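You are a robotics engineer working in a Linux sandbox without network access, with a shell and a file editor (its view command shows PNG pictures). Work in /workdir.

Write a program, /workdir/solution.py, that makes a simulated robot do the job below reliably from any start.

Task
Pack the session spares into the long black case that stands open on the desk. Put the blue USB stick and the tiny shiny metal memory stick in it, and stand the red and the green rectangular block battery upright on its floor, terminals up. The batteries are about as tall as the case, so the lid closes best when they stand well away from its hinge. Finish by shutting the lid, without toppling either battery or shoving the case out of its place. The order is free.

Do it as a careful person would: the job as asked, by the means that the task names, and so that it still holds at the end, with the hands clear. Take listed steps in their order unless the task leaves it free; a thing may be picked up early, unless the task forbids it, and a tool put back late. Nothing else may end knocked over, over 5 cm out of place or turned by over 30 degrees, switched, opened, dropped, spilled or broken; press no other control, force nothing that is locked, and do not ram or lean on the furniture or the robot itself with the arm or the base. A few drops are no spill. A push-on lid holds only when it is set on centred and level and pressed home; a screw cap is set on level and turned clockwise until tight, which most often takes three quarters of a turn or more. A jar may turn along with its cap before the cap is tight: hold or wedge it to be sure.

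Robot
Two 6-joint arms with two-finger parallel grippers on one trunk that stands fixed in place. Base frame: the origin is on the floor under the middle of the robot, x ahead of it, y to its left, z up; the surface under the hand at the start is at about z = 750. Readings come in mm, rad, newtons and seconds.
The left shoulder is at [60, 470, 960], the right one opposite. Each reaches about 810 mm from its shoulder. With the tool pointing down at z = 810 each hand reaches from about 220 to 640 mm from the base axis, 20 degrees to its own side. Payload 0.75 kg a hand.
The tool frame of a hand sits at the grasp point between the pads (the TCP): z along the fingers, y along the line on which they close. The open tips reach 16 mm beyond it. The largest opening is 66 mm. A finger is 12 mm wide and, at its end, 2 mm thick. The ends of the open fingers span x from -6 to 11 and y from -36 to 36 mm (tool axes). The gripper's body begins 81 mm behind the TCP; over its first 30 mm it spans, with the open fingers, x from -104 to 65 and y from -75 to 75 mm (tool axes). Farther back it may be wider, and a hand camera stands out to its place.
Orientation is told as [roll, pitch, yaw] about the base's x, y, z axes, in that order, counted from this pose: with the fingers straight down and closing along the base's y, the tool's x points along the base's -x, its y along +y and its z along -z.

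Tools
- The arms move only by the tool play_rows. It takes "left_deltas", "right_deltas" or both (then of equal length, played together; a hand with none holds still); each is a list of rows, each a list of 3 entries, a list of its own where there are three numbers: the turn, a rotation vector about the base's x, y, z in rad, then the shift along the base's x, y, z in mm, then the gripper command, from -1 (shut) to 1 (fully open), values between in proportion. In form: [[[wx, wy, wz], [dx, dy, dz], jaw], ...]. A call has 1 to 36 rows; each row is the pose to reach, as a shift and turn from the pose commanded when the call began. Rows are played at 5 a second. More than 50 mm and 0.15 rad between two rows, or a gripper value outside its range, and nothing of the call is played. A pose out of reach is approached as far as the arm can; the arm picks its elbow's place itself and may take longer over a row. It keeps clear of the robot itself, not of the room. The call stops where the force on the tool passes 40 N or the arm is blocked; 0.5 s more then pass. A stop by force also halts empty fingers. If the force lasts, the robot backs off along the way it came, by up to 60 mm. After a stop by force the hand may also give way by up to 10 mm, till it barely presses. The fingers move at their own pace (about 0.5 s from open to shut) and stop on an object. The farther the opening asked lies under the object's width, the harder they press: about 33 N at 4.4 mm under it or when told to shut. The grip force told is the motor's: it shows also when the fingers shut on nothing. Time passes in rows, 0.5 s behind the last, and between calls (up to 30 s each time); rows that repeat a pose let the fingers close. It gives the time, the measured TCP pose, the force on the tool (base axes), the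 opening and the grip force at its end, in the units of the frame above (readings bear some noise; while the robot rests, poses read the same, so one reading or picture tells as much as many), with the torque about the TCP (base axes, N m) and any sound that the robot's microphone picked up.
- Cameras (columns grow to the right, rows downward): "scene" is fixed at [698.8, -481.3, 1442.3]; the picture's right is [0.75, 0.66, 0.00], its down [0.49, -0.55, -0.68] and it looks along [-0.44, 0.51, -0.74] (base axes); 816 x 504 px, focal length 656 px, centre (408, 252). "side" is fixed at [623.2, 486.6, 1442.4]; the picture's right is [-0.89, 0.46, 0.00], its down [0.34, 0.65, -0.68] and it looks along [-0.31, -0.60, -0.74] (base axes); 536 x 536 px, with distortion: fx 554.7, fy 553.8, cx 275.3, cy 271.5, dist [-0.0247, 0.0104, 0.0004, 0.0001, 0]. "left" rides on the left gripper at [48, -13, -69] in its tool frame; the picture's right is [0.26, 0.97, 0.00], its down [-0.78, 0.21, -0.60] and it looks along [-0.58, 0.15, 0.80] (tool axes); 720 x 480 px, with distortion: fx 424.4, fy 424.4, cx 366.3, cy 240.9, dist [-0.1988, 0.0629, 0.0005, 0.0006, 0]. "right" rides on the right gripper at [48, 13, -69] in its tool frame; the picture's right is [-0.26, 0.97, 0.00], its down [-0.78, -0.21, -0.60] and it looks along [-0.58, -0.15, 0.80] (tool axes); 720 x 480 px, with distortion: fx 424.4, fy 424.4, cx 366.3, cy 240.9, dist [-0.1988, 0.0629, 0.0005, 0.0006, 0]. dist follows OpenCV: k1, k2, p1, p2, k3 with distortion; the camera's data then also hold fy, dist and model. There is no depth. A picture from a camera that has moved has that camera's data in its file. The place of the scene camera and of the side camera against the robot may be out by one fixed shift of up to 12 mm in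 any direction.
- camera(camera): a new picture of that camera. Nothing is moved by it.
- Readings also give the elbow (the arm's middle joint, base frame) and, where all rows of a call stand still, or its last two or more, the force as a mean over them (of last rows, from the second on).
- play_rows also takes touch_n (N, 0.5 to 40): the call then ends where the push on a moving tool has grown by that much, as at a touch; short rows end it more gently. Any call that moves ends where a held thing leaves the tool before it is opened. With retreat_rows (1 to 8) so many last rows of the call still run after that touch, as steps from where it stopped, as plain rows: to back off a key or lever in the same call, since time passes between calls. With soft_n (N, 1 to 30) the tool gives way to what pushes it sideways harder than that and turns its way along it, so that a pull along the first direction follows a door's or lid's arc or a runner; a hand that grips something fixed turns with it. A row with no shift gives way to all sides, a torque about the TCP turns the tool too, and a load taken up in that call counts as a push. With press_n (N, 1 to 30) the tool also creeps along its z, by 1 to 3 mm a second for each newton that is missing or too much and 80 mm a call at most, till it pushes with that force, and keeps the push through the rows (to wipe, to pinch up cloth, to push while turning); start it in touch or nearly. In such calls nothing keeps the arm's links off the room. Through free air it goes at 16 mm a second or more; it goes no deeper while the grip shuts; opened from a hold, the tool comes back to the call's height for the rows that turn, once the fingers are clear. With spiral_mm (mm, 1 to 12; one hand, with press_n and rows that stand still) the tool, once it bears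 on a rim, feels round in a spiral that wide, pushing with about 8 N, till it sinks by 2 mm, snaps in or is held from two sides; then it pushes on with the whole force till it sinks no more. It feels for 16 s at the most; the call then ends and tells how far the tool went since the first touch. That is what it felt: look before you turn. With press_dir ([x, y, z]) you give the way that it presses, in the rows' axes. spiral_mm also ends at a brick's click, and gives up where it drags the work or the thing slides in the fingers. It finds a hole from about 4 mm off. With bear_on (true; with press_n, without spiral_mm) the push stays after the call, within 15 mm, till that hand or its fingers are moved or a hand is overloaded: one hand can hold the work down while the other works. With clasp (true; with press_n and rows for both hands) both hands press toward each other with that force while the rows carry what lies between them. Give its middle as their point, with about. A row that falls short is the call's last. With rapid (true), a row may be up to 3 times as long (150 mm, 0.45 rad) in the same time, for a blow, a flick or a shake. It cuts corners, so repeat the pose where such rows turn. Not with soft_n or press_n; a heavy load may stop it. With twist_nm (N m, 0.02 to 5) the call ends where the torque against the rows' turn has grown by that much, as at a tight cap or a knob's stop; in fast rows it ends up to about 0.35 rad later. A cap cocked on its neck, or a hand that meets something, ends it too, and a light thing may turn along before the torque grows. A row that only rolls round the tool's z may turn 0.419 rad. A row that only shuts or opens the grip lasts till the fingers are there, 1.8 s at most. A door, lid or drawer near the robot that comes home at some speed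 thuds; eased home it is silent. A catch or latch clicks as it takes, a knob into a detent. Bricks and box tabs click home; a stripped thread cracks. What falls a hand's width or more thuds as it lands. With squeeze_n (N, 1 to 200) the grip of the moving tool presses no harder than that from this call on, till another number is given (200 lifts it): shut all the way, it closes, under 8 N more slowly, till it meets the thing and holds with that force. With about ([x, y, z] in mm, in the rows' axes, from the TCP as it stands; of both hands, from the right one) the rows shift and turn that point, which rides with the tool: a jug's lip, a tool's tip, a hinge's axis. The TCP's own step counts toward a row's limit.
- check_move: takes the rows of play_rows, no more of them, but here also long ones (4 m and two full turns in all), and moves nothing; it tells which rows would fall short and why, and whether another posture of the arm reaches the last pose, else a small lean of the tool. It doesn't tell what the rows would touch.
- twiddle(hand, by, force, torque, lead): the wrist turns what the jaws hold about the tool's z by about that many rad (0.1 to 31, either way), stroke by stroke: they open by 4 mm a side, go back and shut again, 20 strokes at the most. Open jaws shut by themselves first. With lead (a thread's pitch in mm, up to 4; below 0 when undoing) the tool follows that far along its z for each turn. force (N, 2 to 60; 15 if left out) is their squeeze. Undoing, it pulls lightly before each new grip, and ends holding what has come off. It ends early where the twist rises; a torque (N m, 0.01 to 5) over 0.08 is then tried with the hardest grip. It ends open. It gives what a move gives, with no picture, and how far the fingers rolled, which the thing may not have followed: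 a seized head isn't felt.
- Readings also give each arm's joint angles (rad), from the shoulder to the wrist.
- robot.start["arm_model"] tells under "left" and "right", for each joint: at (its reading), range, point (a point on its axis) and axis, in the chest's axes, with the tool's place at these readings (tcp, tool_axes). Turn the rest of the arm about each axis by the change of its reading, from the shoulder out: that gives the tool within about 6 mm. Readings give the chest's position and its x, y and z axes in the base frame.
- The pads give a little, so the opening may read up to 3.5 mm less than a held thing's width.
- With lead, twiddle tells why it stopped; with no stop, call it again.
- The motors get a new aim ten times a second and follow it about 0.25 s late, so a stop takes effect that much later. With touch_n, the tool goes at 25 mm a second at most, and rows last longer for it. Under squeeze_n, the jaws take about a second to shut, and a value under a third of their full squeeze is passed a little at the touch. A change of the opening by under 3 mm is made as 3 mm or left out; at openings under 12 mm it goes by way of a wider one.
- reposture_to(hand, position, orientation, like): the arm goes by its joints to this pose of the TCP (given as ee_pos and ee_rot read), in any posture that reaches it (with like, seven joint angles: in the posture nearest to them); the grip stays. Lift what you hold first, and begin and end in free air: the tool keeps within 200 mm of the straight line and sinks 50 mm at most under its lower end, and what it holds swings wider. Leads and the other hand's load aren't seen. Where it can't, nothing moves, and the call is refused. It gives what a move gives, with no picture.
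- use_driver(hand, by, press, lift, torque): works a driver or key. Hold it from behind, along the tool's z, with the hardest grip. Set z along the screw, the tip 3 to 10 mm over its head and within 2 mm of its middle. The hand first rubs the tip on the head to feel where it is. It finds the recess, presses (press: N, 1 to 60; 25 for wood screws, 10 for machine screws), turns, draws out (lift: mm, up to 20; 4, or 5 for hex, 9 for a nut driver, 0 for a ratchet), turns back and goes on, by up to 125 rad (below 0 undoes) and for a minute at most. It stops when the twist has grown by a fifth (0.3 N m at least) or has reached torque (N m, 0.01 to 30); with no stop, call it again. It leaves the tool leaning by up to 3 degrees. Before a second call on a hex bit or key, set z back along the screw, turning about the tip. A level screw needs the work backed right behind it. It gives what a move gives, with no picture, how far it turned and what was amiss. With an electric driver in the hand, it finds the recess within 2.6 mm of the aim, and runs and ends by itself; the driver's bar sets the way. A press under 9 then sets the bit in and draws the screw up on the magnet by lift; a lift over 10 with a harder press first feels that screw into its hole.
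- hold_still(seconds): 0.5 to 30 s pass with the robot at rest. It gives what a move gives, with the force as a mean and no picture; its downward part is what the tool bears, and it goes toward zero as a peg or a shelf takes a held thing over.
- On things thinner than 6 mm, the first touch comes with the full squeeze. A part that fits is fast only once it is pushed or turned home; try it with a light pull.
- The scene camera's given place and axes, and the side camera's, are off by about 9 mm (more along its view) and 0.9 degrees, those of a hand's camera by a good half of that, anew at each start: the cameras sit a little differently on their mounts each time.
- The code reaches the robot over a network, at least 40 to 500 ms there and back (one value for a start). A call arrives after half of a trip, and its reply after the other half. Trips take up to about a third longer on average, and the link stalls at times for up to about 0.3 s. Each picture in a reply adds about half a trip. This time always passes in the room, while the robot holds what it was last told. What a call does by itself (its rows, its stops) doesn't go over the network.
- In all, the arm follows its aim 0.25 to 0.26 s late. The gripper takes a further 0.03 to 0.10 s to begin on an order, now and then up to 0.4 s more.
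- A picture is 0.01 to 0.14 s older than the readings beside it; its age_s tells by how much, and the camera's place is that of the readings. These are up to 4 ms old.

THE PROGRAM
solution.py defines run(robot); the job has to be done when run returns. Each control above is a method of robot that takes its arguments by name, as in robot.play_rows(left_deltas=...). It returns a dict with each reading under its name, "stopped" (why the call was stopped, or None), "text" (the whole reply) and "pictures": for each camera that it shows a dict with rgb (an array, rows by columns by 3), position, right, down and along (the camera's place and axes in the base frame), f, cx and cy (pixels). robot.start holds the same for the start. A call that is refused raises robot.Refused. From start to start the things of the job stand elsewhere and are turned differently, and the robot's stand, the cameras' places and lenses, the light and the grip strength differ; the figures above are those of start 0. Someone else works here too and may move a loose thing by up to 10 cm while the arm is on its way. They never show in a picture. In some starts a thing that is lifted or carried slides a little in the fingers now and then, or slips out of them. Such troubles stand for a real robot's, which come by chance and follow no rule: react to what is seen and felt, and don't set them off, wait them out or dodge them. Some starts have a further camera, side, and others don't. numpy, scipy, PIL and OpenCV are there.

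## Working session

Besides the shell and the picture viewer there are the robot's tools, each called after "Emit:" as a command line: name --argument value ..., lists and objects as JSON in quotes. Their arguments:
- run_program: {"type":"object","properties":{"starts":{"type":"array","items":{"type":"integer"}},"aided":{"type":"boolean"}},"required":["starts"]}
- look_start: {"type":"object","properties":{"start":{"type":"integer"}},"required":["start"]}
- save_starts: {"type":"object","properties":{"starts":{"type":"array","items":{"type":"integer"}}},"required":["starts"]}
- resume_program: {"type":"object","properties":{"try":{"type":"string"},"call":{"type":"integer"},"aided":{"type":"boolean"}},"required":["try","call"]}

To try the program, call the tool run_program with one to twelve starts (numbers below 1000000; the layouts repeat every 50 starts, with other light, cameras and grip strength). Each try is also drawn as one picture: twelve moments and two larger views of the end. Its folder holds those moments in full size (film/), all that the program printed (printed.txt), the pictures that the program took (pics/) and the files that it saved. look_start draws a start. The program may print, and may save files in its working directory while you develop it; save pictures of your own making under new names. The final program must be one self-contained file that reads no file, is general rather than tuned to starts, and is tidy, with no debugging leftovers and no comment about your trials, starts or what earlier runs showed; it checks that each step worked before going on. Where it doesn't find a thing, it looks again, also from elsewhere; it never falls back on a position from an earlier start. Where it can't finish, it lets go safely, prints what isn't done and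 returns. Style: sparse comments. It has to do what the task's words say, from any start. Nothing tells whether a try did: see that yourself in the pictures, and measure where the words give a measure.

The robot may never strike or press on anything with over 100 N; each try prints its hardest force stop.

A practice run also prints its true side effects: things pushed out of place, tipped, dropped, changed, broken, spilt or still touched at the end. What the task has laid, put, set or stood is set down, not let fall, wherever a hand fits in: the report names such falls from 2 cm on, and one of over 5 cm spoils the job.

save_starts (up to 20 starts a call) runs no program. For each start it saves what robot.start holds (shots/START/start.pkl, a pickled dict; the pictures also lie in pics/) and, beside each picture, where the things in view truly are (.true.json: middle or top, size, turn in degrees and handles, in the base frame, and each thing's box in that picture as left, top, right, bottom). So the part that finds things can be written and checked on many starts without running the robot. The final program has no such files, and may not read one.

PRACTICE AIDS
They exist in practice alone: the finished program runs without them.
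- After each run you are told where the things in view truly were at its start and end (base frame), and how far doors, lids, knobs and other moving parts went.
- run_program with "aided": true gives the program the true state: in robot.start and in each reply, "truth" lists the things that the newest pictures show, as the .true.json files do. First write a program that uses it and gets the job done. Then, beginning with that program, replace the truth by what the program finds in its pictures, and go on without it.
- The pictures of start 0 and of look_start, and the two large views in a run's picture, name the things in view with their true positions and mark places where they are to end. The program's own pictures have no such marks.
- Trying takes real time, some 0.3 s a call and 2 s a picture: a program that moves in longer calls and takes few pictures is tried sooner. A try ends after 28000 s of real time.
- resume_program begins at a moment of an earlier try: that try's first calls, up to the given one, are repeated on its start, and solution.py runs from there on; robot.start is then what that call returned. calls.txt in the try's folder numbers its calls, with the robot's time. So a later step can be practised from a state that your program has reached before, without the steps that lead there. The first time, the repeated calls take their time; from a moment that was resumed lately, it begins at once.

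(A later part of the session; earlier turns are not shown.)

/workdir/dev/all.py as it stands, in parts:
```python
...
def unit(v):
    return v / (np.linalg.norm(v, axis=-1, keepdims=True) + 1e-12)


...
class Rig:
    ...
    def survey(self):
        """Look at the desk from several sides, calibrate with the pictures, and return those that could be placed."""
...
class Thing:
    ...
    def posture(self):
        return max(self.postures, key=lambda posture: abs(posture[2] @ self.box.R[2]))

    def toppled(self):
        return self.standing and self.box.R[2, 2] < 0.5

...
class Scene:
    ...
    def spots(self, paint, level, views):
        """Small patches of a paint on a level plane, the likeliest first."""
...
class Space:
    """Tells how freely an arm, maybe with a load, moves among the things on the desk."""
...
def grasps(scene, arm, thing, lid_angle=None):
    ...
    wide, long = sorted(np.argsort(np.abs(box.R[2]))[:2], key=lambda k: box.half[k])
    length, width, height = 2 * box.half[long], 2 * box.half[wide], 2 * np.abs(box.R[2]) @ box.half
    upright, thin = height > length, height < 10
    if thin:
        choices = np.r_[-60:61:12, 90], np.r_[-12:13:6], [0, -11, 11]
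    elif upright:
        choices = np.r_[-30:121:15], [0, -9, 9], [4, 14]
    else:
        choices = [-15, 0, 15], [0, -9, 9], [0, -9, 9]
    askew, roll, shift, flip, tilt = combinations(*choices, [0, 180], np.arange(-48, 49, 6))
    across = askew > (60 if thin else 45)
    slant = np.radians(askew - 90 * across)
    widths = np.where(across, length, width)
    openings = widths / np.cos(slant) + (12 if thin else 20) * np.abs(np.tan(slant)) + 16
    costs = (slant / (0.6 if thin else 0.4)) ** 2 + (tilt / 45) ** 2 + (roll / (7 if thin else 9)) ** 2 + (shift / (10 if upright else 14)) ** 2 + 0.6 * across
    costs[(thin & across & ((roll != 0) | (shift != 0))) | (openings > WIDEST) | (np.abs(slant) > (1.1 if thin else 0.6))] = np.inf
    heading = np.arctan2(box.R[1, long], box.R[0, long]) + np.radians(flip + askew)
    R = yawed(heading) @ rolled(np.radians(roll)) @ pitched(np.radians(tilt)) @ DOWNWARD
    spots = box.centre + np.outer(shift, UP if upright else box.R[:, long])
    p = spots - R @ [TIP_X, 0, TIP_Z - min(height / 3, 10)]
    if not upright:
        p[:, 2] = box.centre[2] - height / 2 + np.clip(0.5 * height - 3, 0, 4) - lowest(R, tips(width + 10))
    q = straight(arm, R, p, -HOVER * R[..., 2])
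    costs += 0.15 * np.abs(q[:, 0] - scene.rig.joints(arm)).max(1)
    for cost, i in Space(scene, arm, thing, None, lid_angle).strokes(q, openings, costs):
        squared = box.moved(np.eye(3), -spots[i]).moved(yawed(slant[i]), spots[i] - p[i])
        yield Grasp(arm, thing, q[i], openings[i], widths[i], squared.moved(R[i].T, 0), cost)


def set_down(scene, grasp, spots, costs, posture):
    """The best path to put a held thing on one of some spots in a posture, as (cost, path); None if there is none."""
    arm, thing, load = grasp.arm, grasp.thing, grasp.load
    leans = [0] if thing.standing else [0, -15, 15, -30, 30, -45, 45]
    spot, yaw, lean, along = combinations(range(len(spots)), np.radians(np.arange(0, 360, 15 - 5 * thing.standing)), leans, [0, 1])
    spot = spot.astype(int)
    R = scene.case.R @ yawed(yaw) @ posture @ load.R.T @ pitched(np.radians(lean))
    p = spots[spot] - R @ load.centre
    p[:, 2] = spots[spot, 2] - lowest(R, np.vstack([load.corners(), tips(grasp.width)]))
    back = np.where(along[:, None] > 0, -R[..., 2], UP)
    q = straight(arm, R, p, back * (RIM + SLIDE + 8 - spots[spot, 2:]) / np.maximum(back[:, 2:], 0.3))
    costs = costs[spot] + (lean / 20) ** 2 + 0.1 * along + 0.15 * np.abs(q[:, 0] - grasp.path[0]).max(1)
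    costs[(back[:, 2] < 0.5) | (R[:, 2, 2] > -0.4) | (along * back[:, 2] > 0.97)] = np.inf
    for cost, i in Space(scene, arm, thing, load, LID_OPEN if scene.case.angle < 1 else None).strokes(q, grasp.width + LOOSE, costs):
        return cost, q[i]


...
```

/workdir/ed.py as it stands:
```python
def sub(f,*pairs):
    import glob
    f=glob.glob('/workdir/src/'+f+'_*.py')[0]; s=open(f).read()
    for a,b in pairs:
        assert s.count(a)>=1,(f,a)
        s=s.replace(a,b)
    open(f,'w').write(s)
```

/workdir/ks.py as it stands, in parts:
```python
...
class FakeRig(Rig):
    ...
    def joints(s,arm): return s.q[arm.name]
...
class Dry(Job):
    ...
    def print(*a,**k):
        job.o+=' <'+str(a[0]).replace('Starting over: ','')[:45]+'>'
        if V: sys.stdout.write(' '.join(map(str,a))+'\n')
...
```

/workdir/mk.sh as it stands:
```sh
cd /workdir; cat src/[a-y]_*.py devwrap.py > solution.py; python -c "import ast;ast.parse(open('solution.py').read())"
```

View /workdir/start0/pics/000_scene.png

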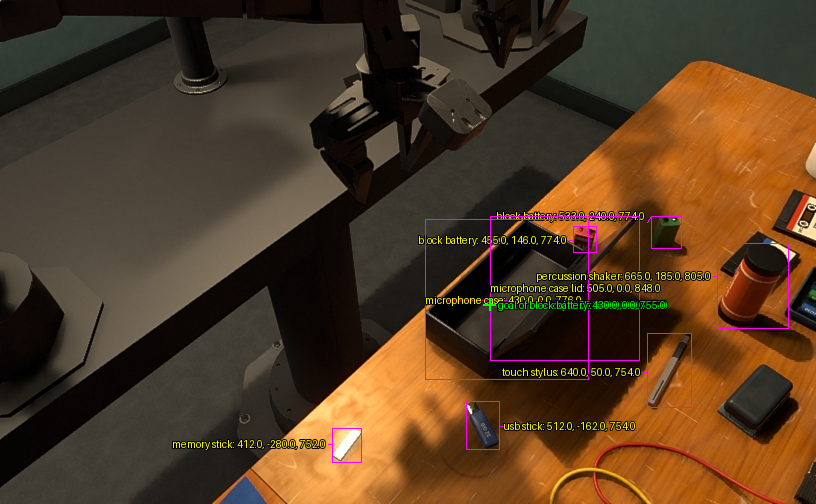

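```bash
cd /workdir && python -c "
import json
d=json.load(open('shots/0/pics/000_scene.true.json'))
for k,v in d.items():
    if k!='things': print(k,v)
for t in d['things']: print(t)
"; ls runs/017_start22 runs/017_start22/film | head -40
```

```text
time_s 0.0
{'name': 'usb stick', 'centre': [512.0, -162.0, 754.0], 'size': [58.0, 18.0, 9.0], 'yaw': 153.0, 'tilt': 0, 'foot_top_z': [750.0, 759.0], 'box': [466, 401, 499, 449]}
{'name': 'microphone case inside', 'top': [430.0, 0.0, 755.0], 'size': [210.0, 90.0], 'yaw': -90.0}
{'name': 'memory stick', 'centre': [412.0, -280.0, 752.0], 'size': [40.0, 12.0, 5.0], 'yaw': 99.0, 'tilt': 0, 'foot_top_z': [750.0, 755.0], 'box': [332, 428, 361, 462]}
{'name': 'block battery', 'centre': [455.0, 146.0, 774.0], 'size': [26.0, 18.0, 48.0], 'yaw': 19.0, 'tilt': 0, 'foot_top_z': [750.0, 798.0], 'box': [573, 226, 596, 252]}
{'name': 'block battery', 'centre': [533.0, 240.0, 774.0], 'size': [26.0, 18.0, 48.0], 'yaw': -134.0, 'tilt': 0, 'foot_top_z': [750.0, 798.0], 'box': [651, 216, 681, 248]}
{'name': 'microphone case lid', 'centre': [505.0, 0.0, 848.0], 'handles': [[526.0, 0.0, 894.0]], 'moves': 'turns', 'axis': [0.0, 1.0, 0.0], 'pivot': [480.0, 0.0, 802.0], 'now': 115.0, 'shut_open': [0.0, 115.0], 'box': [490, 216, 639, 360]}
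{'name': 'microphone case', 'centre': [430.0, 0.0, 776.0], 'size': [220.0, 100.0, 52.0], 'yaw': -90.0, 'tilt': 0, 'foot_top_z': [750.0, 802.0], 'box': [425, 219, 588, 379]}
{'name': 'percussion shaker', 'centre': [665.0, 185.0, 805.0], 'size': [44.0, 44.0, 110.0], 'yaw': -90.0, 'tilt': 0, 'foot_top_z': [750.0, 860.0], 'box': [717, 243, 788, 328]}
{'name': 'touch stylus', 'centre': [640.0, 50.0, 754.0], 'size': [125.0, 10.0, 8.0], 'yaw': -85.0, 'tilt': 0, 'foot_top_z': [750.0, 758.0], 'box': [647, 333, 691, 407]}
runs/017_start22:
calls.txt
film
film.png
log2.pkl
out.txt
pics
printed.txt
solution.py

runs/017_start22/film:
00_0s.png
01_15s.png
02_56s.png
03_74s.png
04_91s.png
05_105s.png
06_136s.png
07_163s.png
08_188s.png
09_228s.png
10_266s.png
11_293s.png
```

```bash
cd /workdir && (OMP_NUM_THREADS=1 timeout 560 python ks.py lying 0:14 > dev/k1.txt 2>&1 &  OMP_NUM_THREADS=1 timeout 560 python ks.py lyingin 0:14 > dev/k2.txt 2>&1; wait); cat dev/k1.txt dev/k2.txt | cut -c1-260
```

```text
 0 25,146 103,240 |rl  1.9 t24 h 6 -20,230|rl  0.4 t12 h18 -14, 40|gl  0.3 t 0 h18 -10, 80 117s 14s
 1 -66,247 135,158 |rlL 0.5 t30 h 6 -20,230|rl  0.2 t12 h18 -14, 40|glL 2.7 t30 h29 -10, 70 177s 14s
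 2 33,169 160,140 |rl  0.2 t 6 h 4  50,230~|rl  0.0 t 0 h 4  50,230~|rl  0.0 t 0 h 4  50,230~|rl  0.0 t 0 h 4  50,230~|rl  0.0 t 0 h 4  50,230~|rl  0.0 t 0 h 4  50,230~|rl  0.0 t 0 h 4  50,230~|rl  0.0 t 0 h 4  50,230~|gl  4.5 t36 h30 -14, 40 <Not done: the re
 3 -58,228 135,188 |rl  0.0 t 0 h 4 -20,230~|rl  0.0 t 0 h 4 -20,230~|rl  0.0 t 0 h 4 -20,230~|rl  0.0 t 0 h 4 -20,230~|rl  0.0 t 0 h 4 -20,230~|rl  0.0 t 0 h 4 -20,230~|rl  0.0 t 0 h 4 -20,230~|rl  0.0 t 0 h 4 -20,230~|gl  1.4 t11 h18 -14, 40 <Not done: the r
 4 6,167 92,136 |rl  0.1 t12 h 5  15,230~|rl  0.0 t 6 h 4  15,230~|rl  0.0 t 6 h 4  15,230~|rl  0.0 t 6 h 4  15,230~|rl  0.0 t 6 h 4  15,230~|rl  0.0 t 6 h 4  15,230~|rl  0.0 t 6 h 4  15,230~|rl  0.0 t 6 h 4  15,230~|glL 0.3 t 0 h18 -18, 40 <Not done: the red 
 5 -38,163 55,150 |rl  0.3 t18 h 6  15,230~|rl  0.5 t30 h 6 -20,230|rl  0.2 t 0 h18 -18, 40|gl  1.4 t12 h18 -10, 80 133s 17s
 6 37,145 171,89 |rl  0.9 t30 h 6 -20,230|rl  0.2 t 0 h18 -18, 40|glL 2.7 t15 h18  -6, 70 147s 15s
 7 -62,142 144,94 |rl  0.0 t 0 h 4 -20,230~|rl  0.0 t 0 h 4 -20,230~|rl  0.0 t 0 h 4 -20,230~|rl  0.0 t 0 h 4 -20,230~|rl  0.0 t 0 h 4 -20,230~|rl  0.0 t 0 h 4 -20,230~|rl  0.0 t 0 h 4 -20,230~|rl  0.0 t 0 h 4 -20,230~|glL 1.6 t12 h18 -14, 40 <Not done: the re
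 8 51,197 147,93 |rl  0.6 t30 h 7 -20,230|rl  0.2 t 0 h18 -18, 40|glL 2.4 t12 h18 -10, 80 144s 13s
 9 -17,219 162,179 |rl  0.4 t30 h 6  15,230|rl  0.2 t 0 h18 -18, 40|gl  2.5 t18 h28 -10, 80 113s 12s
10 -25,176 117,233 |rl  0.0 t 6 h 5  15,230~|rl  0.0 t 6 h 5  15,230~|rl  0.0 t 6 h 5  15,230~|rl  0.0 t 6 h 5  15,230~|rl  0.0 t 6 h 5  15,230~|rl  0.0 t 6 h 5  15,230~|rl  0.0 t 6 h 5  15,230~|rl  0.0 t 6 h 5  15,230~|gl  2.2 t20 h19 -10, 40 <Not done: the r
11 32,145 155,99 |rl  1.2 t18 h 5  50,230~|rl  0.0 t 6 h 5  50,230~|rl  0.0 t 6 h 5  50,230~|rl  0.0 t 6 h 5  50,230~|rl  0.0 t 6 h 5  50,230~|rl  0.0 t 6 h 5  50,230~|rl  0.0 t 6 h 5  50,230~|rl  0.0 t 6 h 5  50,230~|glL 4.1 t20 h19 -10, 40 <Not done: the red
12 -17,229 42,195 |rl  0.0 t 0 h 4 -20,230~|rl  0.0 t 0 h 4 -20,230~|rl  0.0 t 0 h 4 -20,230~|rl  0.0 t 0 h 4 -20,230~|rl  0.0 t 0 h 4 -20,230~|rl  0.0 t 0 h 4 -20,230~|rl  0.0 t 0 h 4 -20,230~|rl  0.0 t 0 h 4 -20,230~|gl  1.4 t20 h19 -10, 40 <Not done: the re
13 -10,219 80,239 |rl  0.4 t30 h 6 -20,230|rl  0.4 t12 h18 -14, 40|gl  0.2 t 0 h18 -10, 80 110s 12s
 0 -7,41 103,240 |gl  0.2 t 0 h18 -22, 10 <the red battery is out of reach> <the red battery is out of reach> <Not done: the red battery is not packed.> 68s 4s
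 1 14,44 135,158  <the red battery is out of reach> <the red battery is out of reach>|glL 2.7 t30 h29 -18, 40 <Not done: the red battery is not packed.> 97s 8s
 2 -6,64 160,140 |rr  2.9 t11 h13  50,-230~|rr  0.4 t30 h 7 -20,-230|rr  0.4 t12 h18 -14, 40|gl  4.5 t36 h30  -6, 70 140s 16s
 3 -8,64 135,188  <the red battery is out of reach> <the red battery is out of reach>|gl  2.3 t15 h18 -22, 30 <Not done: the red battery is not packed.> 68s 5s
 4 0,69 92,136  <the red battery is out of reach> <the red battery is out of reach>|glL 0.3 t 0 h18 -22, 30 <Not done: the red battery is not packed.> 99s 7s
 5 9,55 55,150 |gl  1.3 t15 h18 -22, 20|rl !2.2 t12 h10  50,230~|rl  0.0 t 6 h 4  50,230~|rl  0.0 t 6 h 4  50,230~|rl  0.0 t 6 h 4  50,230~|rl  0.0 t 6 h 4  50,230~|rl  0.0 t 6 h 4  50,230~|rl  0.0 t 6 h 4  50,230~|rl  0.0 t 6 h 4  50,230~ <Not done: the red b
 6 -5,51 171,89  <the red battery is out of reach> <the red battery is out of reach>|glL 2.7 t15 h18 -22, 10 <Not done: the red battery is not packed.> 100s 6s
 7 12,63 144,94 |rl !4.6 t11 h13  50,230~|rl  0.0 t 0 h 4  50,230~|rl  0.0 t 0 h 4  50,230~|rl  0.0 t 0 h 4  50,230~|rl  0.0 t 0 h 4  50,230~|rl  0.0 t 0 h 4  50,230~|rl  0.0 t 0 h 4  50,230~|rl  0.0 t 0 h 4  50,230~|glL 1.6 t12 h18 -14, 40 <Not done: the red 
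 8 15,50 147,93 |rl  1.3 t12 h10  50,230~|rl  0.4 t30 h 7 -20,230|rl  0.2 t 0 h18 -18, 40|glL 2.4 t12 h18 -10, 80 170s 17s
 9 -6,58 162,179 |rl !3.9 t11 h13  50,230~|rl  0.0 t 6 h 4  50,230~|rl  0.0 t 6 h 4  50,230~|rl  0.0 t 6 h 4  50,230~|rl  0.0 t 6 h 4  50,230~|rl  0.0 t 6 h 4  50,230~|rl  0.0 t 6 h 4  50,230~|rl  0.0 t 6 h 4  50,230~|gl  0.7 t18 h18 -10, 40 <Not done: the red
10 -9,65 117,233 |gl  2.2 t20 h19 -18, 20 <the red battery is out of reach> <the red battery is out of reach> <Not done: the red battery is not packed.> 68s 4s
11 -0,58 155,99 |rl !5.4 t 9 h12  50,230~|rl  0.0 t 0 h 4  50,230~|rl  0.0 t 0 h 4  50,230~|rl  0.0 t 0 h 4  50,230~|rl  0.0 t 0 h 4  50,230~|rl  0.0 t 0 h 4  50,230~|rl  0.0 t 0 h 4  50,230~|rl  0.0 t 0 h 4  50,230~|glL 4.2 t24 h29 -14, 40 <Not done: the red 
12 13,46 42,195 |gl  0.3 t18 h18 -18, 70 <the red battery is out of reach> <the red battery is out of reach> <Not done: the red battery is not packed.> 66s 4s
13 11,64 80,239 |gl  0.2 t 6 h18 -22, 30|rr !5.0 t25 h14 -20,-230|rr  0.8 t 0 h18 -22,-60 122s 8s
```

```bash
cd /workdir && python - <<'E'
from ed import sub
sub('e',("""        choices = [-15, 0, 15], [0, -9, 9], [0, -9, 9]
""","""        choices = [-30, -15, 0, 15, 30, 90], np.r_[-18:19:9], [0, -9, 9]
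"""),
("""(12 if thin else 20) * np.abs(np.tan(slant)) + 16
""","""(12 if thin else 20) * np.abs(np.tan(slant)) + 8 + 8 * scene.caution
"""),
("""    costs += 0.15 * np.abs(q[:, 0] - scene.rig.joints(arm)).max(1)
    for cost, i in Space(scene, arm, thing, None""","""    costs += 0.15 * np.abs(q[:, 0] - scene.rig.joints(arm)).max(1)
    # a toppled battery is taken from its terminals' end, so that it can be stood up
    costs += 3 * thing.toppled() * (1 + R[..., 2] @ box.R[:, 2]) ** 2
    for cost, i in Space(scene, arm, thing, None"""),
("""    costs[(back[:, 2] < 0.5)""","""    costs += 4 * thing.standing * (posture[2, 2] < 0.5) * (1 + R @ load.R[:, 2] @ unit(spots[0] - arm.shoulder))
    costs[(back[:, 2] < 0.5)"""))
E
(OMP_NUM_THREADS=1 timeout 560 python ks.py lying 0:14 > dev/k1.txt 2>&1 &  OMP_NUM_THREADS=1 timeout 560 python ks.py lyingin 0:14 > dev/k2.txt 2>&1; wait); cat dev/k1.txt dev/k2.txt | cut -c1-260
```

```text
 0 25,146 103,240 |rl  2.3 t48 h 8 -20,230|rl  0.4 t12 h18 -14, 40|gl  0.3 t 0 h18 -10, 80 116s 14s
 1 -66,247 135,158 |rl  1.2 t36 h 7 -20,230|rl  0.2 t12 h18 -14, 40|glL 2.7 t30 h29 -10, 70 147s 16s
 2 33,169 160,140 |rl  3.7 t12 h 5  50,230~|rl  1.9 t48 h 8 -20,230|rl  0.3 t12 h18 -14, 40|gl  4.5 t36 h30  -6, 70 139s 22s
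 3 -58,228 135,188 |rl !2.6 t24 h 6  50,230|rl  0.2 t12 h18 -14, 40|gl  1.3 t15 h18  -6, 80 111s 16s
 4 6,167 92,136 |rl  3.0 t15 h 8  50,230~|rl  1.7 t48 h 8 -20,230|rl  0.2 t 0 h18 -18, 40|glL 0.3 t 0 h18 -10, 80 173s 23s
 5 -38,163 55,150 |rl  3.2 t25 h 9 -20,230|rl  0.2 t 0 h18 -18, 40|gl  1.4 t12 h18 -10, 80 112s 13s
 6 37,145 171,89 |rl  1.4 t48 h 8 -20,230|rl  0.2 t 0 h18 -18, 40|glL 2.7 t15 h18  -6, 70 145s 17s
 7 -62,142 144,94 |rl  2.7 t42 h 7  50,230|rl  0.2 t 0 h18 -18, 40|glL 1.6 t12 h18  -6, 80 147s 16s
 8 51,197 147,93 |rl  1.3 t30 h 7 -20,230|rl  0.2 t 0 h18 -18, 40|glL 2.4 t12 h18 -10, 80 144s 16s
 9 -17,219 162,179 |rl  1.2 t30 h 6  15,230|rl  0.2 t 0 h18 -18, 40|gl  2.5 t18 h28 -10, 80 113s 17s
10 -25,176 117,233 |rl  2.6 t12 h 5 -20,230~|rl  1.8 t48 h 8 -20,230|rl  0.5 t18 h18 -10, 40|gl  2.2 t24 h19  -6, 70 145s 19s
11 32,145 155,99 |rl  5.2 t36 h 7  15,230~|rl  1.9 t48 h 8 -20,230|rl  0.4 t12 h18 -14, 40|glL 3.3 t36 h30 -10, 70 171s 20s
12 -17,229 42,195 |rl  2.5 t 6 h 5 -20,230~|rl  1.6 t48 h 8 -20,230|rl  0.5 t18 h18 -10, 40|gl  0.4 t12 h18 -10, 80 143s 19s
13 -10,219 80,239 |rl  1.2 t30 h 6 -20,230|rl  0.4 t12 h18 -14, 40|gl  0.2 t 0 h18 -10, 80 110s 13s
 0 -7,41 103,240 |gl  0.2 t 0 h18 -22, 10 <the red battery is out of reach> <the red battery is out of reach> <Not done: the red battery is not packed.> 68s 4s
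 1 14,44 135,158 |rl  6.1 t15 h13  50,230~|rl  2.1 t48 h 8  15,230|rl  0.2 t12 h18 -14, 40|glL 2.7 t30 h29 -10, 70 169s 16s
 2 -6,64 160,140 |rr  6.5 t11 h13  50,-230~|rr  1.7 t48 h 8 -20,-230|rr  0.3 t12 h18 -14, 40|gl  4.5 t36 h30  -6, 70 141s 19s
 3 -8,64 135,188 |rr !8.6 t30 h17  50,-230~|rr  2.2 t48 h 8 -20,-230|rr  0.9 t18 h18  -6, 40|gl  1.3 t15 h18  -6, 80 145s 15s
 4 0,69 92,136 |rr !9.3 t30 h17  50,-230~|rr  1.7 t48 h 8 -20,-230|rr  0.3 t12 h18 -14, 40|glL 0.3 t 0 h18 -10, 80 165s 20s
 5 9,55 55,150 |gl  1.3 t15 h18 -22, 20|rr !8.4 t34 h17 -20,-230|rr  0.2 t12 h18 -10, 60 120s 12s
 6 -5,51 171,89 |rl  6.9 t11 h13  50,230~|rl  2.0 t48 h 8 -20,230|rl  0.2 t 0 h18 -18, 40|glL 2.7 t15 h18  -6, 70 171s 17s
 7 12,63 144,94 |rl  12.1 t19 h16 -20,230~|rl  2.4 t42 h 7  50,230|rl  0.2 t 0 h18 -18, 40|glL 1.6 t12 h18  -6, 80 176s 18s
 8 15,50 147,93 |rl  5.6 t12 h10  50,230~|rl  2.0 t48 h 8 -20,230|rl  0.2 t 0 h18 -18, 40|glL 2.4 t12 h18 -10, 80 172s 21s
 9 -6,58 162,179 |rl  6.7 t11 h13 -20,230~|rl  2.6 t49 h11 -20,230|rl  0.2 t 0 h18 -18, 40|gl  2.5 t18 h28 -10, 80 140s 21s
10 -9,65 117,233 |gl  2.2 t20 h19 -18, 20 <the red battery is out of reach> <the red battery is out of reach> <Not done: the red battery is not packed.> 68s 5s
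11 -0,58 155,99 |rl  8.8 t11 h13  50,230~|rl  2.0 t48 h 8 -20,230|rl  0.4 t12 h18 -14, 40|glL 3.3 t36 h30 -10, 70 170s 16s
12 13,46 42,195 |gl  0.3 t18 h18 -18, 70|rr  11.8 t21 h16 -20,-230~|rr  2.0 t48 h 8  15,-230|rr  0.5 t18 h18 -10, 40 141s 13s
13 11,64 80,239 |gl  0.2 t 6 h18 -22, 30|rr  8.1 t30 h17 -20,-230|rr  0.8 t 0 h18 -22,-60 121s 8s
```

```bash
cd /workdir && python - <<'E'
from ed import sub
sub('f',("""        scene, views = self.scene, self.rig.survey()
""","""        scene, views = self.scene, self.rig.survey()
        scene.caution = 1.0
"""))
E
sh mk.sh
```

```text
(no output)
```

Emit:
run_program --starts '[2,24,25,26,27,28]' --aided true

```text
start 2: the program ran to its end; ended at 305 s after 121 calls; force stops 0; side effects: none; picture: runs/018_start2/film.png
truly, at the start (base frame, mm): usb stick middle [403.0, -369.0, 754.0], turned 1.0 degrees; microphone case inside top [430.0, -50.0, 755.0], turned -90.0 degrees; memory stick middle [525.0, -114.0, 752.0], turned -121.0 degrees; block battery middle [463.0, 119.0, 774.0], turned 111.0 degrees; block battery middle [590.0, 90.0, 774.0], turned 30.0 degrees; microphone case lid middle [505.0, -50.0, 848.0], turned to 115.0 degrees (shut 0.0, open 115.0); microphone case middle [430.0, -50.0, 776.0], turned -90.0 degrees; percussion shaker middle [665.0, 135.0, 805.0], turned -90.0 degrees; touch stylus middle [640.0, -1.0, 754.0], turned -85.0 degrees; cassette middle [655.0, 240.0, 755.0], turned -96.0 degrees
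truly, at the end (base frame, mm): microphone case lid middle [430.0, -50.0, 806.0], turned to 1.2 degrees (shut 0.0, open 115.0); microfibre cloth middle [520.0, -599.0, 753.0], its own corners [[355.0, -430.0, 753.0], [353.0, -753.0, 754.0], [676.0, -761.0, 753.0], [678.0, -438.0, 755.0]], 100% lying open; microphone case middle [432.0, -50.0, 776.0], turned -90.0 degrees; cassette middle [670.0, 370.0, 755.0], turned -86.0 degrees; mug middle [675.0, 520.0, 797.0], turned 50.0 degrees; cassette middle [655.0, 240.0, 755.0], turned -96.0 degrees
truly, parts that move: microphone case lid turns from 0 (shut) to 115 (open) degrees: 115 at the start, 1.1 to 115 on the way, 1.2 at the end; tape stop key slides from 0 (shut) to 4 (open) mm: -0 at the start, -0 to -0 on the way, -0 at the end

start 24: the program ran to its end; ended at 287 s after 127 calls; force stops 0; side effects: none; picture: runs/018_start24/film.png
truly, at the start (base frame, mm): usb stick middle [543.0, -199.0, 754.0], turned 0.0 degrees; microphone case inside top [430.0, 0.0, 755.0], turned -90.0 degrees; memory stick middle [376.0, -227.0, 752.0], turned 96.0 degrees; block battery middle [379.0, 212.0, 774.0], turned -114.0 degrees; block battery middle [529.0, 162.0, 774.0], turned -56.0 degrees; microphone case lid middle [505.0, 0.0, 848.0], turned to 115.0 degrees (shut 0.0, open 115.0); microphone case middle [430.0, 0.0, 776.0], turned -90.0 degrees; percussion shaker middle [665.0, 185.0, 805.0], turned -90.0 degrees; touch stylus middle [640.0, 49.0, 754.0], turned -85.0 degrees
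truly, at the end (base frame, mm): microphone case lid middle [428.0, 0.0, 806.0], turned to 1.1 degrees (shut 0.0, open 115.0); microfibre cloth middle [520.0, -549.0, 753.0], its own corners [[355.0, -380.0, 753.0], [353.0, -703.0, 754.0], [676.0, -711.0, 753.0], [678.0, -388.0, 755.0]], 100% lying open; cassette middle [655.0, 290.0, 755.0], turned -96.0 degrees; percussion shaker middle [665.0, 185.0, 805.0], turned -90.0 degrees; mug middle [675.0, 570.0, 797.0], turned 50.0 degrees; microphone case middle [430.0, 0.0, 776.0], turned -90.0 degrees
truly, parts that move: microphone case lid turns from 0 (shut) to 115 (open) degrees: 115 at the start, 1.1 to 115 on the way, 1.1 at the end
Starting over: the USB stick is not where it was

start 25: the program ran to its end; ended at 319 s after 141 calls; force stops 0; side effects: none; picture: runs/018_start25/film.png
truly, at the start (base frame, mm): usb stick middle [545.0, -266.0, 754.0], turned -129.0 degrees; microphone case inside top [430.0, 0.0, 755.0], turned -90.0 degrees; memory stick middle [391.0, -145.0, 752.0], turned 145.0 degrees; block battery middle [411.0, 192.0, 774.0], turned 21.0 degrees; block battery middle [586.0, 113.0, 774.0], turned 26.0 degrees; microphone case lid middle [505.0, 0.0, 848.0], turned to 115.0 degrees (shut 0.0, open 115.0); microphone case middle [430.0, 0.0, 776.0], turned -90.0 degrees; yellow patch lead middle [730.0, -164.0, 769.0]
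truly, at the end (base frame, mm): microphone case lid middle [429.0, 0.0, 806.0], turned to 1.3 degrees (shut 0.0, open 115.0); microfibre cloth middle [520.0, -549.0, 753.0], its own corners [[355.0, -380.0, 753.0], [353.0, -703.0, 754.0], [676.0, -711.0, 753.0], [678.0, -388.0, 755.0]], 100% lying open; cassette middle [655.0, 290.0, 755.0], turned -96.0 degrees; cassette middle [670.0, 420.0, 755.0], turned -86.0 degrees; percussion shaker middle [665.0, 185.0, 805.0], turned -90.0 degrees; mug middle [675.0, 570.0, 797.0], turned 50.0 degrees; microphone case middle [431.0, 0.0, 776.0], turned -89.0 degrees
truly, parts that move: microphone case lid turns from 0 (shut) to 115 (open) degrees: 115 at the start, 1.2 to 115 on the way, 1.3 at the end; headphone level knob turns from 0 (shut) to 270 (open) degrees: 0 at the start, 0 to 0 on the way, 0 at the end
Starting over: the memory stick is not where it was

start 26: the program ran to its end; ended at 278 s after 131 calls; force stops 0; side effects: none; picture: runs/018_start26/film.png
truly, at the start (base frame, mm): usb stick middle [388.0, -191.0, 754.0], turned 14.0 degrees; microphone case inside top [430.0, -50.0, 755.0], turned -90.0 degrees; memory stick middle [525.0, -363.0, 752.0], turned -151.0 degrees; block battery middle [368.0, 183.0, 774.0], turned -150.0 degrees; block battery middle [468.0, 199.0, 774.0], turned -97.0 degrees; microphone case lid middle [505.0, -50.0, 848.0], turned to 115.0 degrees (shut 0.0, open 115.0); microphone case middle [430.0, -50.0, 776.0], turned -90.0 degrees
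truly, at the end (base frame, mm): microphone case lid middle [428.0, -52.0, 806.0], turned to 1.2 degrees (shut 0.0, open 115.0); microfibre cloth middle [520.0, -599.0, 753.0], its own corners [[355.0, -430.0, 753.0], [353.0, -753.0, 754.0], [676.0, -761.0, 753.0], [678.0, -438.0, 755.0]], 100% lying open; microphone case middle [430.0, -52.0, 776.0], turned -90.0 degrees; cassette middle [670.0, 370.0, 755.0], turned -86.0 degrees; mug middle [675.0, 520.0, 797.0], turned 50.0 degrees; cassette middle [655.0, 240.0, 755.0], turned -96.0 degrees; lid middle [680.0, 640.0, 960.0], turned -90.0 degrees
truly, parts that move: microphone case lid turns from 0 (shut) to 115 (open) degrees: 115 at the start, 1.1 to 115 on the way, 1.2 at the end; tape stop key slides from 0 (shut) to 4 (open) mm: -0 at the start, -0 to -0 on the way, -0 at the end
Starting over: the memory stick is not where it was

start 27: the program ran to its end; ended at 296 s after 122 calls; force stops 0; side effects: none; picture: runs/018_start27/film.png
truly, at the start (base frame, mm): usb stick middle [525.0, -307.0, 754.0], turned 47.0 degrees; microphone case inside top [430.0, -50.0, 755.0], turned -90.0 degrees; memory stick middle [514.0, -152.0, 752.0], turned 119.0 degrees; block battery middle [405.0, 172.0, 774.0], turned 88.0 degrees; block battery middle [563.0, 96.0, 774.0], turned -72.0 degrees; microphone case lid middle [505.0, -50.0, 848.0], turned to 115.0 degrees (shut 0.0, open 115.0); microphone case middle [430.0, -50.0, 776.0], turned -90.0 degrees; percussion shaker middle [665.0, 135.0, 805.0], turned -90.0 degrees; touch stylus middle [640.0, 0.0, 754.0], turned -85.0 degrees; microfibre cloth middle [521.0, -599.0, 753.0], its own corners [[355.0, -429.0, 753.0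], [353.0, -753.0, 754.0], [676.0, -761.0, 753.0], [678.0, -438.0, 755.0]], 100% lying open; left control key middle [438.0, -978.0, 758.0], slid to -0.0 (shut 0.0, open 2.0); left shift key middle [457.0, -986.0, 759.0], slid to -0.0 (shut 0.0, open 2.0); function key middle [438.0, -1001.0, 758.0], slid to -0.0 (shut 0.0, open 2.0); cassette middle [655.0, 240.0, 755.0], turned -96.0 degrees; caps lock key middle [475.0, -981.0, 759.0], slid to -0.0 (shut 0.0, open 2.0); tab key middle [494.0, -979.0, 760.0], slid to -0.0 (shut 0.0, open 2.0)
truly, at the end (base frame, mm): microphone case lid middle [430.0, -56.0, 806.0], turned to 1.1 degrees (shut 0.0, open 115.0); microfibre cloth middle [521.0, -599.0, 753.0], its own corners [[355.0, -429.0, 753.0], [353.0, -753.0, 754.0], [676.0, -761.0, 753.0], [678.0, -438.0, 755.0]], 100% lying open; microphone case middle [432.0, -56.0, 776.0], turned -91.0 degrees; cassette middle [670.0, 370.0, 755.0], turned -86.0 degrees; mug middle [675.0, 520.0, 797.0], turned 50.0 degrees; cassette middle [655.0, 240.0, 755.0], turned -96.0 degrees
truly, parts that move: microphone case lid turns from 0 (shut) to 115 (open) degrees: 115 at the start, 1.1 to 115 on the way, 1.1 at the end; left control key slides from 0 (shut) to 2 (open) mm: -0 at the start, -0 to -0 on the way, -0 at the end; left shift key slides from 0 (shut) to 2 (open) mm: -0 at the start, -0 to -0 on the way, -0 at the end; function key slides from 0 (shut) to 2 (open) mm: -0 at the start, -0 to -0 on the way, -0 at the end; caps lock key slides from 0 (shut) to 2 (open) mm: -0 at the start, -0 to -0 on the way, -0 at the end; tab key slides from 0 (shut) to 2 (open) mm: -0 at the start, -0 to -0 on the way, -0 at the end

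start 28: the program ran to its end; ended at 274 s after 132 calls; force stops 1, the hardest at 40 N; side effects: none; picture: runs/018_start28/film.png
truly, at the start (base frame, mm): usb stick middle [446.0, -205.0, 754.0], turned 100.0 degrees; microphone case inside top [380.0, 0.0, 755.0], turned -90.0 degrees; memory stick middle [411.0, -270.0, 752.0], turned 88.0 degrees; block battery middle [335.0, 244.0, 774.0], turned -111.0 degrees; block battery middle [416.0, 175.0, 774.0], turned 84.0 degrees; microphone case lid middle [455.0, 0.0, 848.0], turned to 115.0 degrees (shut 0.0, open 115.0); microphone case middle [380.0, 0.0, 776.0], turned -90.0 degrees; percussion shaker middle [615.0, 185.0, 805.0], turned -90.0 degrees; touch stylus middle [590.0, 49.0, 754.0], turned -85.0 degrees; cassette middle [605.0, 290.0, 755.0], turned -96.0 degrees
truly, at the end (base frame, mm): microphone case lid middle [379.0, 4.0, 806.0], turned to 1.0 degrees (shut 0.0, open 115.0); microfibre cloth middle [470.0, -549.0, 753.0], its own corners [[305.0, -380.0, 753.0], [303.0, -703.0, 754.0], [626.0, -711.0, 753.0], [628.0, -388.0, 755.0]], 100% lying open; cassette middle [605.0, 290.0, 755.0], turned -96.0 degrees; cassette middle [620.0, 420.0, 755.0], turned -86.0 degrees; percussion shaker middle [615.0, 185.0, 805.0], turned -90.0 degrees; mug middle [625.0, 570.0, 797.0], turned 50.0 degrees; microphone case middle [381.0, 4.0, 776.0], turned -90.0 degrees; tape stop key middle [722.0, 376.0, 795.0], slid to -0.0 (shut 0.0, open 4.0); rechargeable battery middle [700.0, 300.0, 761.0], turned 0.0 degrees; tape play key middle [722.0, 420.0, 795.0], slid to -0.0 (shut 0.0, open 4.0); lid middle [630.0, 690.0, 960.0], turned -90.0 degrees; rechargeable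 battery middle [700.0, 268.0, 761.0], turned 0.0 degrees; battery tray middle [700.0, 270.0, 758.0], turned -90.0 degrees; green patch lead middle [699.0, -266.0, 771.0]
truly, parts that move: microphone case lid turns from 0 (shut) to 115 (open) degrees: 115 at the start, 1 to 115 on the way, 1 at the end; tape stop key slides from 0 (shut) to 4 (open) mm: -0 at the start, -0 to -0 on the way, -0 at the end; tape play key slides from 0 (shut) to 4 (open) mm: -0 at the start, -0 to -0 on the way, -0 at the end
Starting over: stopped in row 2 (right hand): the force on the tool passed its limit at 40 N (the readings are from after the stop); the commanded pose is now the measured one
```

```bash
cd /workdir && for s in 28 27; do echo == $s; grep -v "find\|watch\|terminals" runs/018_start$s/out.txt | cut -c1-170; done
```

```text
== 28
 14  15s case [380.8   3.7   0.3 115. ] 14.58
 14  15s choose the memory stick True 1.00 ((0.91 0.12 right False))
 15  37s      T usb s [  66. -205.  754.] 100.00 0 true-est 
 15  37s      T memor [  31. -270.  752.] 88.00 0 true-est 
 15  37s      T block [-45. 244. 774.] -111.00 0 true-est 
 15  37s      T block [ 36. 175. 774.] 84.00 0 true-est 
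 15  37s      T (microphone case lid 115.00)
 15  37s      T (380.00 0.00 776.00 -90.00)
 16  37s confirm the memory stick 0.93 [0.  0.5 0. ]
 19  41s confirm the memory stick 0.94 [0.5 0.  0. ]
 21  44s at grasp [ 0.9 -0.1  0.4] 0.02 28.00
 22  46s   !! stopped in row 2 (right hand): the force on the tool passed its limit at 40 N (the readings are from after the stop); the commanded pose is now the measured
 22  46s      T memor [  31. -270.  752.] 89.00 0 true-est 
 22  46s TROUBLE stopped in row 2 (right hand): the force on the tool passed its limit at 40 N (the readings are from after the stop); the commanded pose is now the measu
 25  52s      T (630.00 690.00 960.00 -90.00)
 39  69s case [380.    3.7   0.5 115. ] 11.07
 39  69s choose the memory stick True 1.00 ((0.91 0.12 right False))
 41  80s confirm the memory stick 0.93 [0. 0. 0.]
 44  84s confirm the memory stick 0.94 [0.  0.5 0. ]
 47  88s at grasp [ 0.  -0.2 -0.1] 0.02 28.00
 48  91s      T memor [  28. -270.  752.] 89.00 0 true-est 
 48  91s gap 10.80 12.00
 49  94s      T memor [  28. -265.  816.] 89.00 0 true-est [ 0.  -0.7  0.4]
 50  98s      T memor [ -4. -53. 828.] -180.00 0 true-est [-2.6 -1.7  0.4]
 51  99s      T memor [ -2. -50. 829.] -180.00 0 true-est [-3.  -1.5 -0.4]
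 52 100s      T memor [ -3. -52. 825.] -180.00 0 true-est [-2.7 -1.   0. ]
 53 101s      T memor [ -2. -52. 829.] 180.00 0 true-est [-2.7 -1.1  0.9]
 56 105s      T memor [ -4. -49. 760.] -180.00 0 true-est [-2.8 -1.3  0.1]
 56 105s down [-1.2  2.1  2.5] (0.80 3.20 4.90) 0.79 10.80
 57 107s      T memor [ -4. -49. 757.] -180.00 0 true-est [-1.9 -0.3 -0.1]
 57 107s put [ -0.1 -49.9 757.5]
 59 115s choose the USB stick True 1.00 ((2.33 0.28 right False))
 61 121s confirm the USB stick 0.95 [ 0.5 -0.5  0. ]
 64 129s confirm the USB stick 0.95 [0. 0. 0.]
 66 132s at grasp [ 1.  -0.2 -1.3] 0.14 36.95
 67 134s      T usb s [  62. -204.  755.] 113.00 0 true-est 
 67 134s gap 17.10 18.00
 68 137s      T usb s [  59. -198.  818.] 113.00 0 true-est [-4.   7.3  1.1]
 69 141s      T usb s [-11. -12. 835.] -179.00 0 true-est [-11.2  -2.1  -0.6]
 70 142s      T usb s [-11. -12. 831.] -179.00 1 true-est [-10.9  -2.4   1. ]
 73 145s      T usb s [-11. -11. 760.] -179.00 0 true-est [-11.1  -1.7   0.7]
 73 145s down [ 0.3  0.7 -0.1] (-1.40 -2.20 7.80) 2.06 16.80
 74 147s      T usb s [-11. -14. 759.] 179.00 0 true-est [-12.2  -4.3   0.2]
 74 147s      T memor [ -4. -50. 757.] -180.00 0 true-est [ -5.2 -40.3  -1.8]
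 74 147s      T (381.00 4.00 776.00 -90.00)
 74 147s put [ -0.1  -9.9 759.5]
 76 155s choose the red battery True 1.00 ((1.38 0.27 left False))
 78 158s confirm the red battery 0.78 [-0.8  0.2  0. ]
 81 162s confirm the red battery 0.76 [-0.5  0.5  0. ]
 83 165s at grasp [-0.5 -0.  -0.1] 0.17 34.00
 84 167s      T block [-45. 239. 774.] -109.00 0 true-est 
 84 167s gap 16.40 18.00
 85 170s      T block [-46. 240. 834.] -109.00 1 true-est [-3.6 -4.9 -3.1]
 86 175s      T block [-22.  26. 850.] -179.00 2 true-est [-4.9 -3.2 -3. ]
 87 176s      T block [-23.  26. 846.] -180.00 1 true-est [-5.1 -3.6 -4.2]
 90 179s      T block [-23.  26. 779.] -180.00 1 true-est [-4.1 -2.8 -3.7]
 91 180s      T usb s [-11. -15. 759.] 179.00 0 true-est [  6.9 -42.4 -23.4]
 91 180s      T block [-22.  25. 779.] -180.00 0 true-est [-4.1 -2.4 -3.4]
 91 180s down [ 0.  -2.5  3.4] (5.50 -7.40 17.20) 1.07 16.40
 92 183s      T block [-22.  24. 779.] -180.00 0 true-est [-5.  -3.8 -4.5]
 92 183s put [-18.  30. 779.]
 94 191s choose the green battery True 1.00 ((2.28 0.27 left False))
 96 196s confirm the green battery 0.45 [-0.8  0.   0. ]
 99 201s confirm the green battery 0.58 [0. 0. 0.]
100 204s at grasp [-0.1  0.2 -1.2] 0.16 34.00
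101 206s      T block [ 34. 171. 774.] 85.00 0 true-est 
101 206s gap 16.40 18.00
102 209s      T block [ 34. 171. 836.] 85.00 0 true-est [-3.1 -5.1  0.5]
103 211s      T block [-14.  77. 851.] 90.00 0 true-est [-3.4 -4.  -1.2]
104 212s      T block [-13.  76. 853.] 91.00 0 true-est [-3.  -3.5 -0.6]
105 214s      T block [-13.  75. 850.] 90.00 0 true-est [-3.2 -4.2 -0.3]
108 217s      T block [-12.  75. 779.] 90.00 0 true-est [-2.5 -3.6 -0.8]
108 217s down [ 0.5 -1.4  0.8] (0.80 -2.60 6.60) 2.55 16.40
109 219s put [-10.  80. 779.]
123 257s      T (microphone case lid 34.20)
124 260s      T (microphone case lid 7.10)
125 264s      T block [-22.  24. 779.] 180.00 0 true-est 
125 264s      T block [-12.  75. 779.] 90.00 0 true-est 
125 264s      T (microphone case lid 1.00)
125 264s      T (381.00 5.00 776.00 -90.00)
126 267s ajar 2.21 (-8.40 5.30 10.00)
132 272s shows [0 0 0 0 0 0 0 0]
== 27
 14  17s case [428.3 -51.    0.2 115. ] 20.44
 14  17s choose the USB stick True 1.00 ((1.03 0.16 right False))
 15  39s      T usb s [  95. -257.  754.] 47.00 0 true-est 
 15  39s      T memor [  84. -102.  752.] 119.00 0 true-est 
 15  39s      T block [-25. 222. 774.] 88.00 0 true-est 
 15  39s      T block [133. 146. 774.] -72.00 0 true-est 
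 15  39s      T (microphone case lid 115.00)
 15  39s      T (430.00 -50.00 776.00 -90.00)
 16  39s confirm the USB stick 0.95 [0.  0.2 0. ]
 19  42s confirm the USB stick 0.95 [0.  0.2 0. ]
 21  46s at grasp [-0.7 -0.1 -1.2] 0.02 34.00
 22  48s      T usb s [  96. -258.  755.] 46.00 0 true-est 
 22  48s gap 17.00 18.00
 23  50s      T usb s [  98. -252.  815.] 46.00 1 true-est [5.5 6.4 0. ]
 24  58s      T usb s [ -7. -48. 835.] 180.00 1 true-est [-6.6  1.2  0.9]
 25  59s      T usb s [ -7. -50. 831.] 180.00 1 true-est [-6.8  0.3  1. ]
 28  62s      T usb s [ -7. -50. 760.] -180.00 0 true-est [-6.4  0.8  0.9]
 28  62s down [-0.5 -0.7 -0.4] (2.20 2.10 6.60) 0.90 17.00
 29  64s      T usb s [ -7. -49. 759.] -180.00 0 true-est [-6.   0.5 -0.5]
 29  64s put [ -0.1 -50.1 759.5]
 31  72s choose the memory stick True 1.00 ((7.50 4.03 right False) (5.87 1.41 right True))
 37  95s      T usb s [ -8. -50. 759.] 180.00 0 true-est 
 37  95s      T (microphone case lid 25.30)
 37  95s      T (430.00 -52.00 776.00 -90.00)
 38  97s      T (microphone case lid 8.00)
 39 102s      T usb s [ -8. -50. 759.] -180.00 0 true-est 
 39 102s      T (microphone case lid 6.60)
 40 102s confirm the memory stick 0.74 [1.5 0.  0. ]
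 41 108s      T (microphone case lid 6.20)
 43 109s confirm the memory stick 0.71 [0. 0. 0.]
 47 115s      T (429.00 -52.00 776.00 -90.00)
 47 115s at grasp [-0.3  0.6  1.2] 1.12 30.82
 48 117s      T memor [ 87. -98. 753.] 107.00 1 true-est 
 48 117s      T (microphone case lid 6.10)
 48 117s gap 10.90 12.00
 49 120s      T memor [  94. -125.  807.] 107.00 1 true-est [0.8 3.5 0.4]
 50 122s      T memor [  51. -227.  830.] 120.00 1 true-est [ 2.2  2.5 -0.3]
 51 130s      T usb s [ -7.1 -49.1 759. ] 180.00 0 true-est [-56.  181.5 -72.7]
 51 130s      T memor [  50.9 -222.1  831. ] 120.00 1 true-est [ 2.1  8.5 -0.7]
 51 130s      T (microphone case lid 85.40)
 51 130s      T (432.00 -57.00 776.00 -91.00)
 52 133s      T memor [  50.9 -222.1  832. ] 120.00 1 true-est [ 2.2  8.5 -0.7]
 52 133s      T (microphone case lid 113.50)
 53 136s      T usb s [ -7.1 -50.1 759. ] 179.00 0 true-est [-55.8 180.5 -73.7]
 53 136s      T memor [  50.9 -223.1  832. ] 120.00 0 true-est [ 2.3  7.5 -0.7]
 53 136s      T (432.00 -56.00 776.00 -91.00)
 54 142s      T memor [  50.9 -223.1  833. ] 120.00 0 true-est [ 2.6  7.5 -0.6]
 55 150s      T memor [  17.2 -123.7  843. ] -63.00 25 true-est [ 0.6  6.5 -0. ]
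 56 154s      T memor [  5.2 -12.9 837. ] 0.00 15 true-est [-2.1  7.6  0.7]
 57 155s      T memor [  3.2 -13.9 831. ] 0.00 14 true-est [-2.1  6.4  0.3]
 58 156s      T memor [  3.2 -13.9 832. ] 0.00 15 true-est [-2.2  6.7  0.9]
 59 157s      T memor [  4.2 -13.9 834. ] 0.00 15 true-est [-1.8  6.4  0.1]
 62 160s      T memor [  4.2 -11.9 767. ] 0.00 14 true-est [-1.7  7.5 -0.4]
 63 161s      T memor [  4.2 -11.9 762. ] 0.00 14 true-est [-1.9  7.6 -0.2]
 63 161s down [ 0.1  0.5 -0.4] (1.60 1.00 6.20) 2.46 10.90
 64 164s      T memor [  3.2 -11.9 757. ] 1.00 0 true-est [-2.2  7.2 -4.6]
 64 164s put [  5.9 -20.1 757.5]
 66 172s choose the red battery True 1.00 ((3.94 0.45 left False))
 68 177s confirm the red battery 0.81 [0.5 1.5 0. ]
 71 181s confirm the red battery 0.83 [ 0.  -0.5  0. ]
 72 184s at grasp [ 0.2 -0.3  1. ] 0.33 34.00
 73 186s      T block [-29.  226.5 774. ] 88.00 0 true-est 
 73 186s gap 16.30 18.00
 74 189s      T block [-31.4 250.5 831. ] 88.00 1 true-est [-7.   3.2  0.5]
 75 194s      T block [-13.6  33.8 856. ] -180.00 0 true-est [-2.5  5.5 -0.7]
 76 195s      T block [-18.6  36.7 841. ] -179.00 1 true-est [-2.3  5.4 -0.1]
 77 196s      T block [-15.6  33.7 853. ] -180.00 0 true-est [-2.3  5.2  0.5]
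 78 197s      T block [-16.6  35.7 847. ] -179.00 0 true-est [-1.9  5.2 -0.7]
 81 200s      T block [-14.6  35.8 783. ] -179.00 4 true-est [-2.8  5.5 -2.2]
 82 201s      T block [-13.6  34.8 780. ] -179.00 5 true-est [-2.2  5.  -3.4]
 82 201s down [ 2.5 -0.1  4.5] (1.90 -4.70 7.10) 2.99 16.30
 83 203s      T block [-12.6  34.8 779. ] -179.00 0 true-est [-1.   4.6 -1.4]
 83 203s put [-14.   30.1 779. ]
 85 210s choose the green battery True 1.00 ((5.15 3.01 left False) (7.55 1.56 left True))
 87 217s confirm the green battery 0.88 [1.  1.8 0. ]
 90 221s confirm the green battery 0.87 [ 0.  -0.5  0. ]
 91 224s at grasp [-0.3 -0.2  0. ] 2.74 34.00
 92 226s      T block [129.3 154.3 774. ] -71.00 0 true-est 
 92 226s gap 16.30 18.00
 93 229s      T block [115.8 187.  822. ] -72.00 0 true-est [-6.1  8.1  1.1]
 94 234s      T block [-21.3  74.6 858. ] 0.00 0 true-est [-3.4  4.7  2.1]
 95 235s      T block [-21.3  74.6 852. ] 0.00 1 true-est [-3.6  5.   0.9]
 98 238s      T block [-20.3  74.7 780. ] 0.00 0 true-est [-2.9  4.8  2.2]
 98 238s down [ 0.4 -0.2 -1.2] (0.80 -3.70 5.40) 1.86 16.30
 99 240s      T block [-20.3  74.7 779. ] 0.00 0 true-est [-2.9  5.1  1.9]
 99 240s put [-17.9  70.1 779. ]
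100 243s      T usb s [ -7.1 -49.1 759. ] 179.00 0 true-est 
100 243s      T block [-12.6  35.8 779. ] -179.00 0 true-est 
100 243s      T block [-20.3  75.7 779. ] 0.00 0 true-est 
113 279s      T block [-21.3  75.6 779. ] 0.00 0 true-est 
113 279s      T (microphone case lid 34.90)
114 283s      T (microphone case lid 6.70)
115 286s      T (microphone case lid 1.10)
116 290s ajar 3.18 (-10.30 8.40 8.30)
122 295s shows [0 0 0 0 0 0 0 0]
```

```bash
cd /workdir && cat lg.py; python lg.py 018_start28 19 24 | cut -c1-400; python lg.py 018_start28 45 49 | cut -c1-400
```

```text
exec(open('dv.py').read())
np.set_printoptions(precision=1,suppress=True,linewidth=220)
L=load_log(sys.argv[1]); a,b=int(sys.argv[2]),int(sys.argv[3])
for i,(n,kw,r) in list(enumerate(L))[a:b]:
    if n=='camera': print(i,'cam',kw['camera']); continue
    for h in HANDS:
        if h+'_deltas' in kw:
            d=kw[h+'_deltas']; print(i,h[0],len(d),'t%.1f'%r['t'],'d',np.array(d[-1][1]),'jaw %.0f'%(33+33*d[-1][2]),'p',np.array(r[h+'_ee_pos']),'F',np.array(r[h+'_contact_force']),'gap',r[h+'_finger_gap'],r[h+'_gripper_force'],r.get('stopped') or '',r.get('heard') or '')
19 cam right
20 r 7 t43.1 d [ -1.9  -4.8 -36.4] jaw 28 p [ 413.1 -261.3  772.3] F [1.  2.5 4.9] gap 28.0 0.0  
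21 r 3 t44.3 d [-0.5  1.  -9.1] jaw 28 p [ 414.1 -261.5  766.4] F [ 0.8  2.  15.5] gap 28.3 1.9  
22 r 6 t45.5 d [0. 0. 0.] jaw 0 p [ 412.  -261.5  766.5] F [ 0.9  0.6 -0.8] gap 17.1 0.0 stopped in row 2 (right hand): the force on the tool passed its limit at 40 N (the readings are from after the stop); the commanded pose is now the measured one 
23 r 3 t46.8 d [0. 0. 0.] jaw 29 p [ 411.9 -261.6  766.6] F [-0.9 -0.9  0.5] gap 29.4 0.1  
45 r 6 t86.0 d [ -2.   -2.6 -32.1] jaw 28 p [ 414.6 -261.9  773.7] F [3.8 2.9 4.2] gap 28.0 0.0  
46 r 2 t87.0 d [-1.6  0.3 -1.5] jaw 28 p [ 413.  -261.8  772.4] F [0.  0.6 3.9] gap 28.0 0.0  
47 r 3 t88.2 d [ 1.  -0.3 -8.2] jaw 28 p [ 413.4 -261.9  766.5] F [ 2.1  2.1 14.2] gap 28.3 1.1  
48 r 6 t90.7 d [0. 0. 0.] jaw 0 p [ 412.4 -261.8  766.3] F [-0.3  3.4 14.5] gap 10.8 28.6  
```

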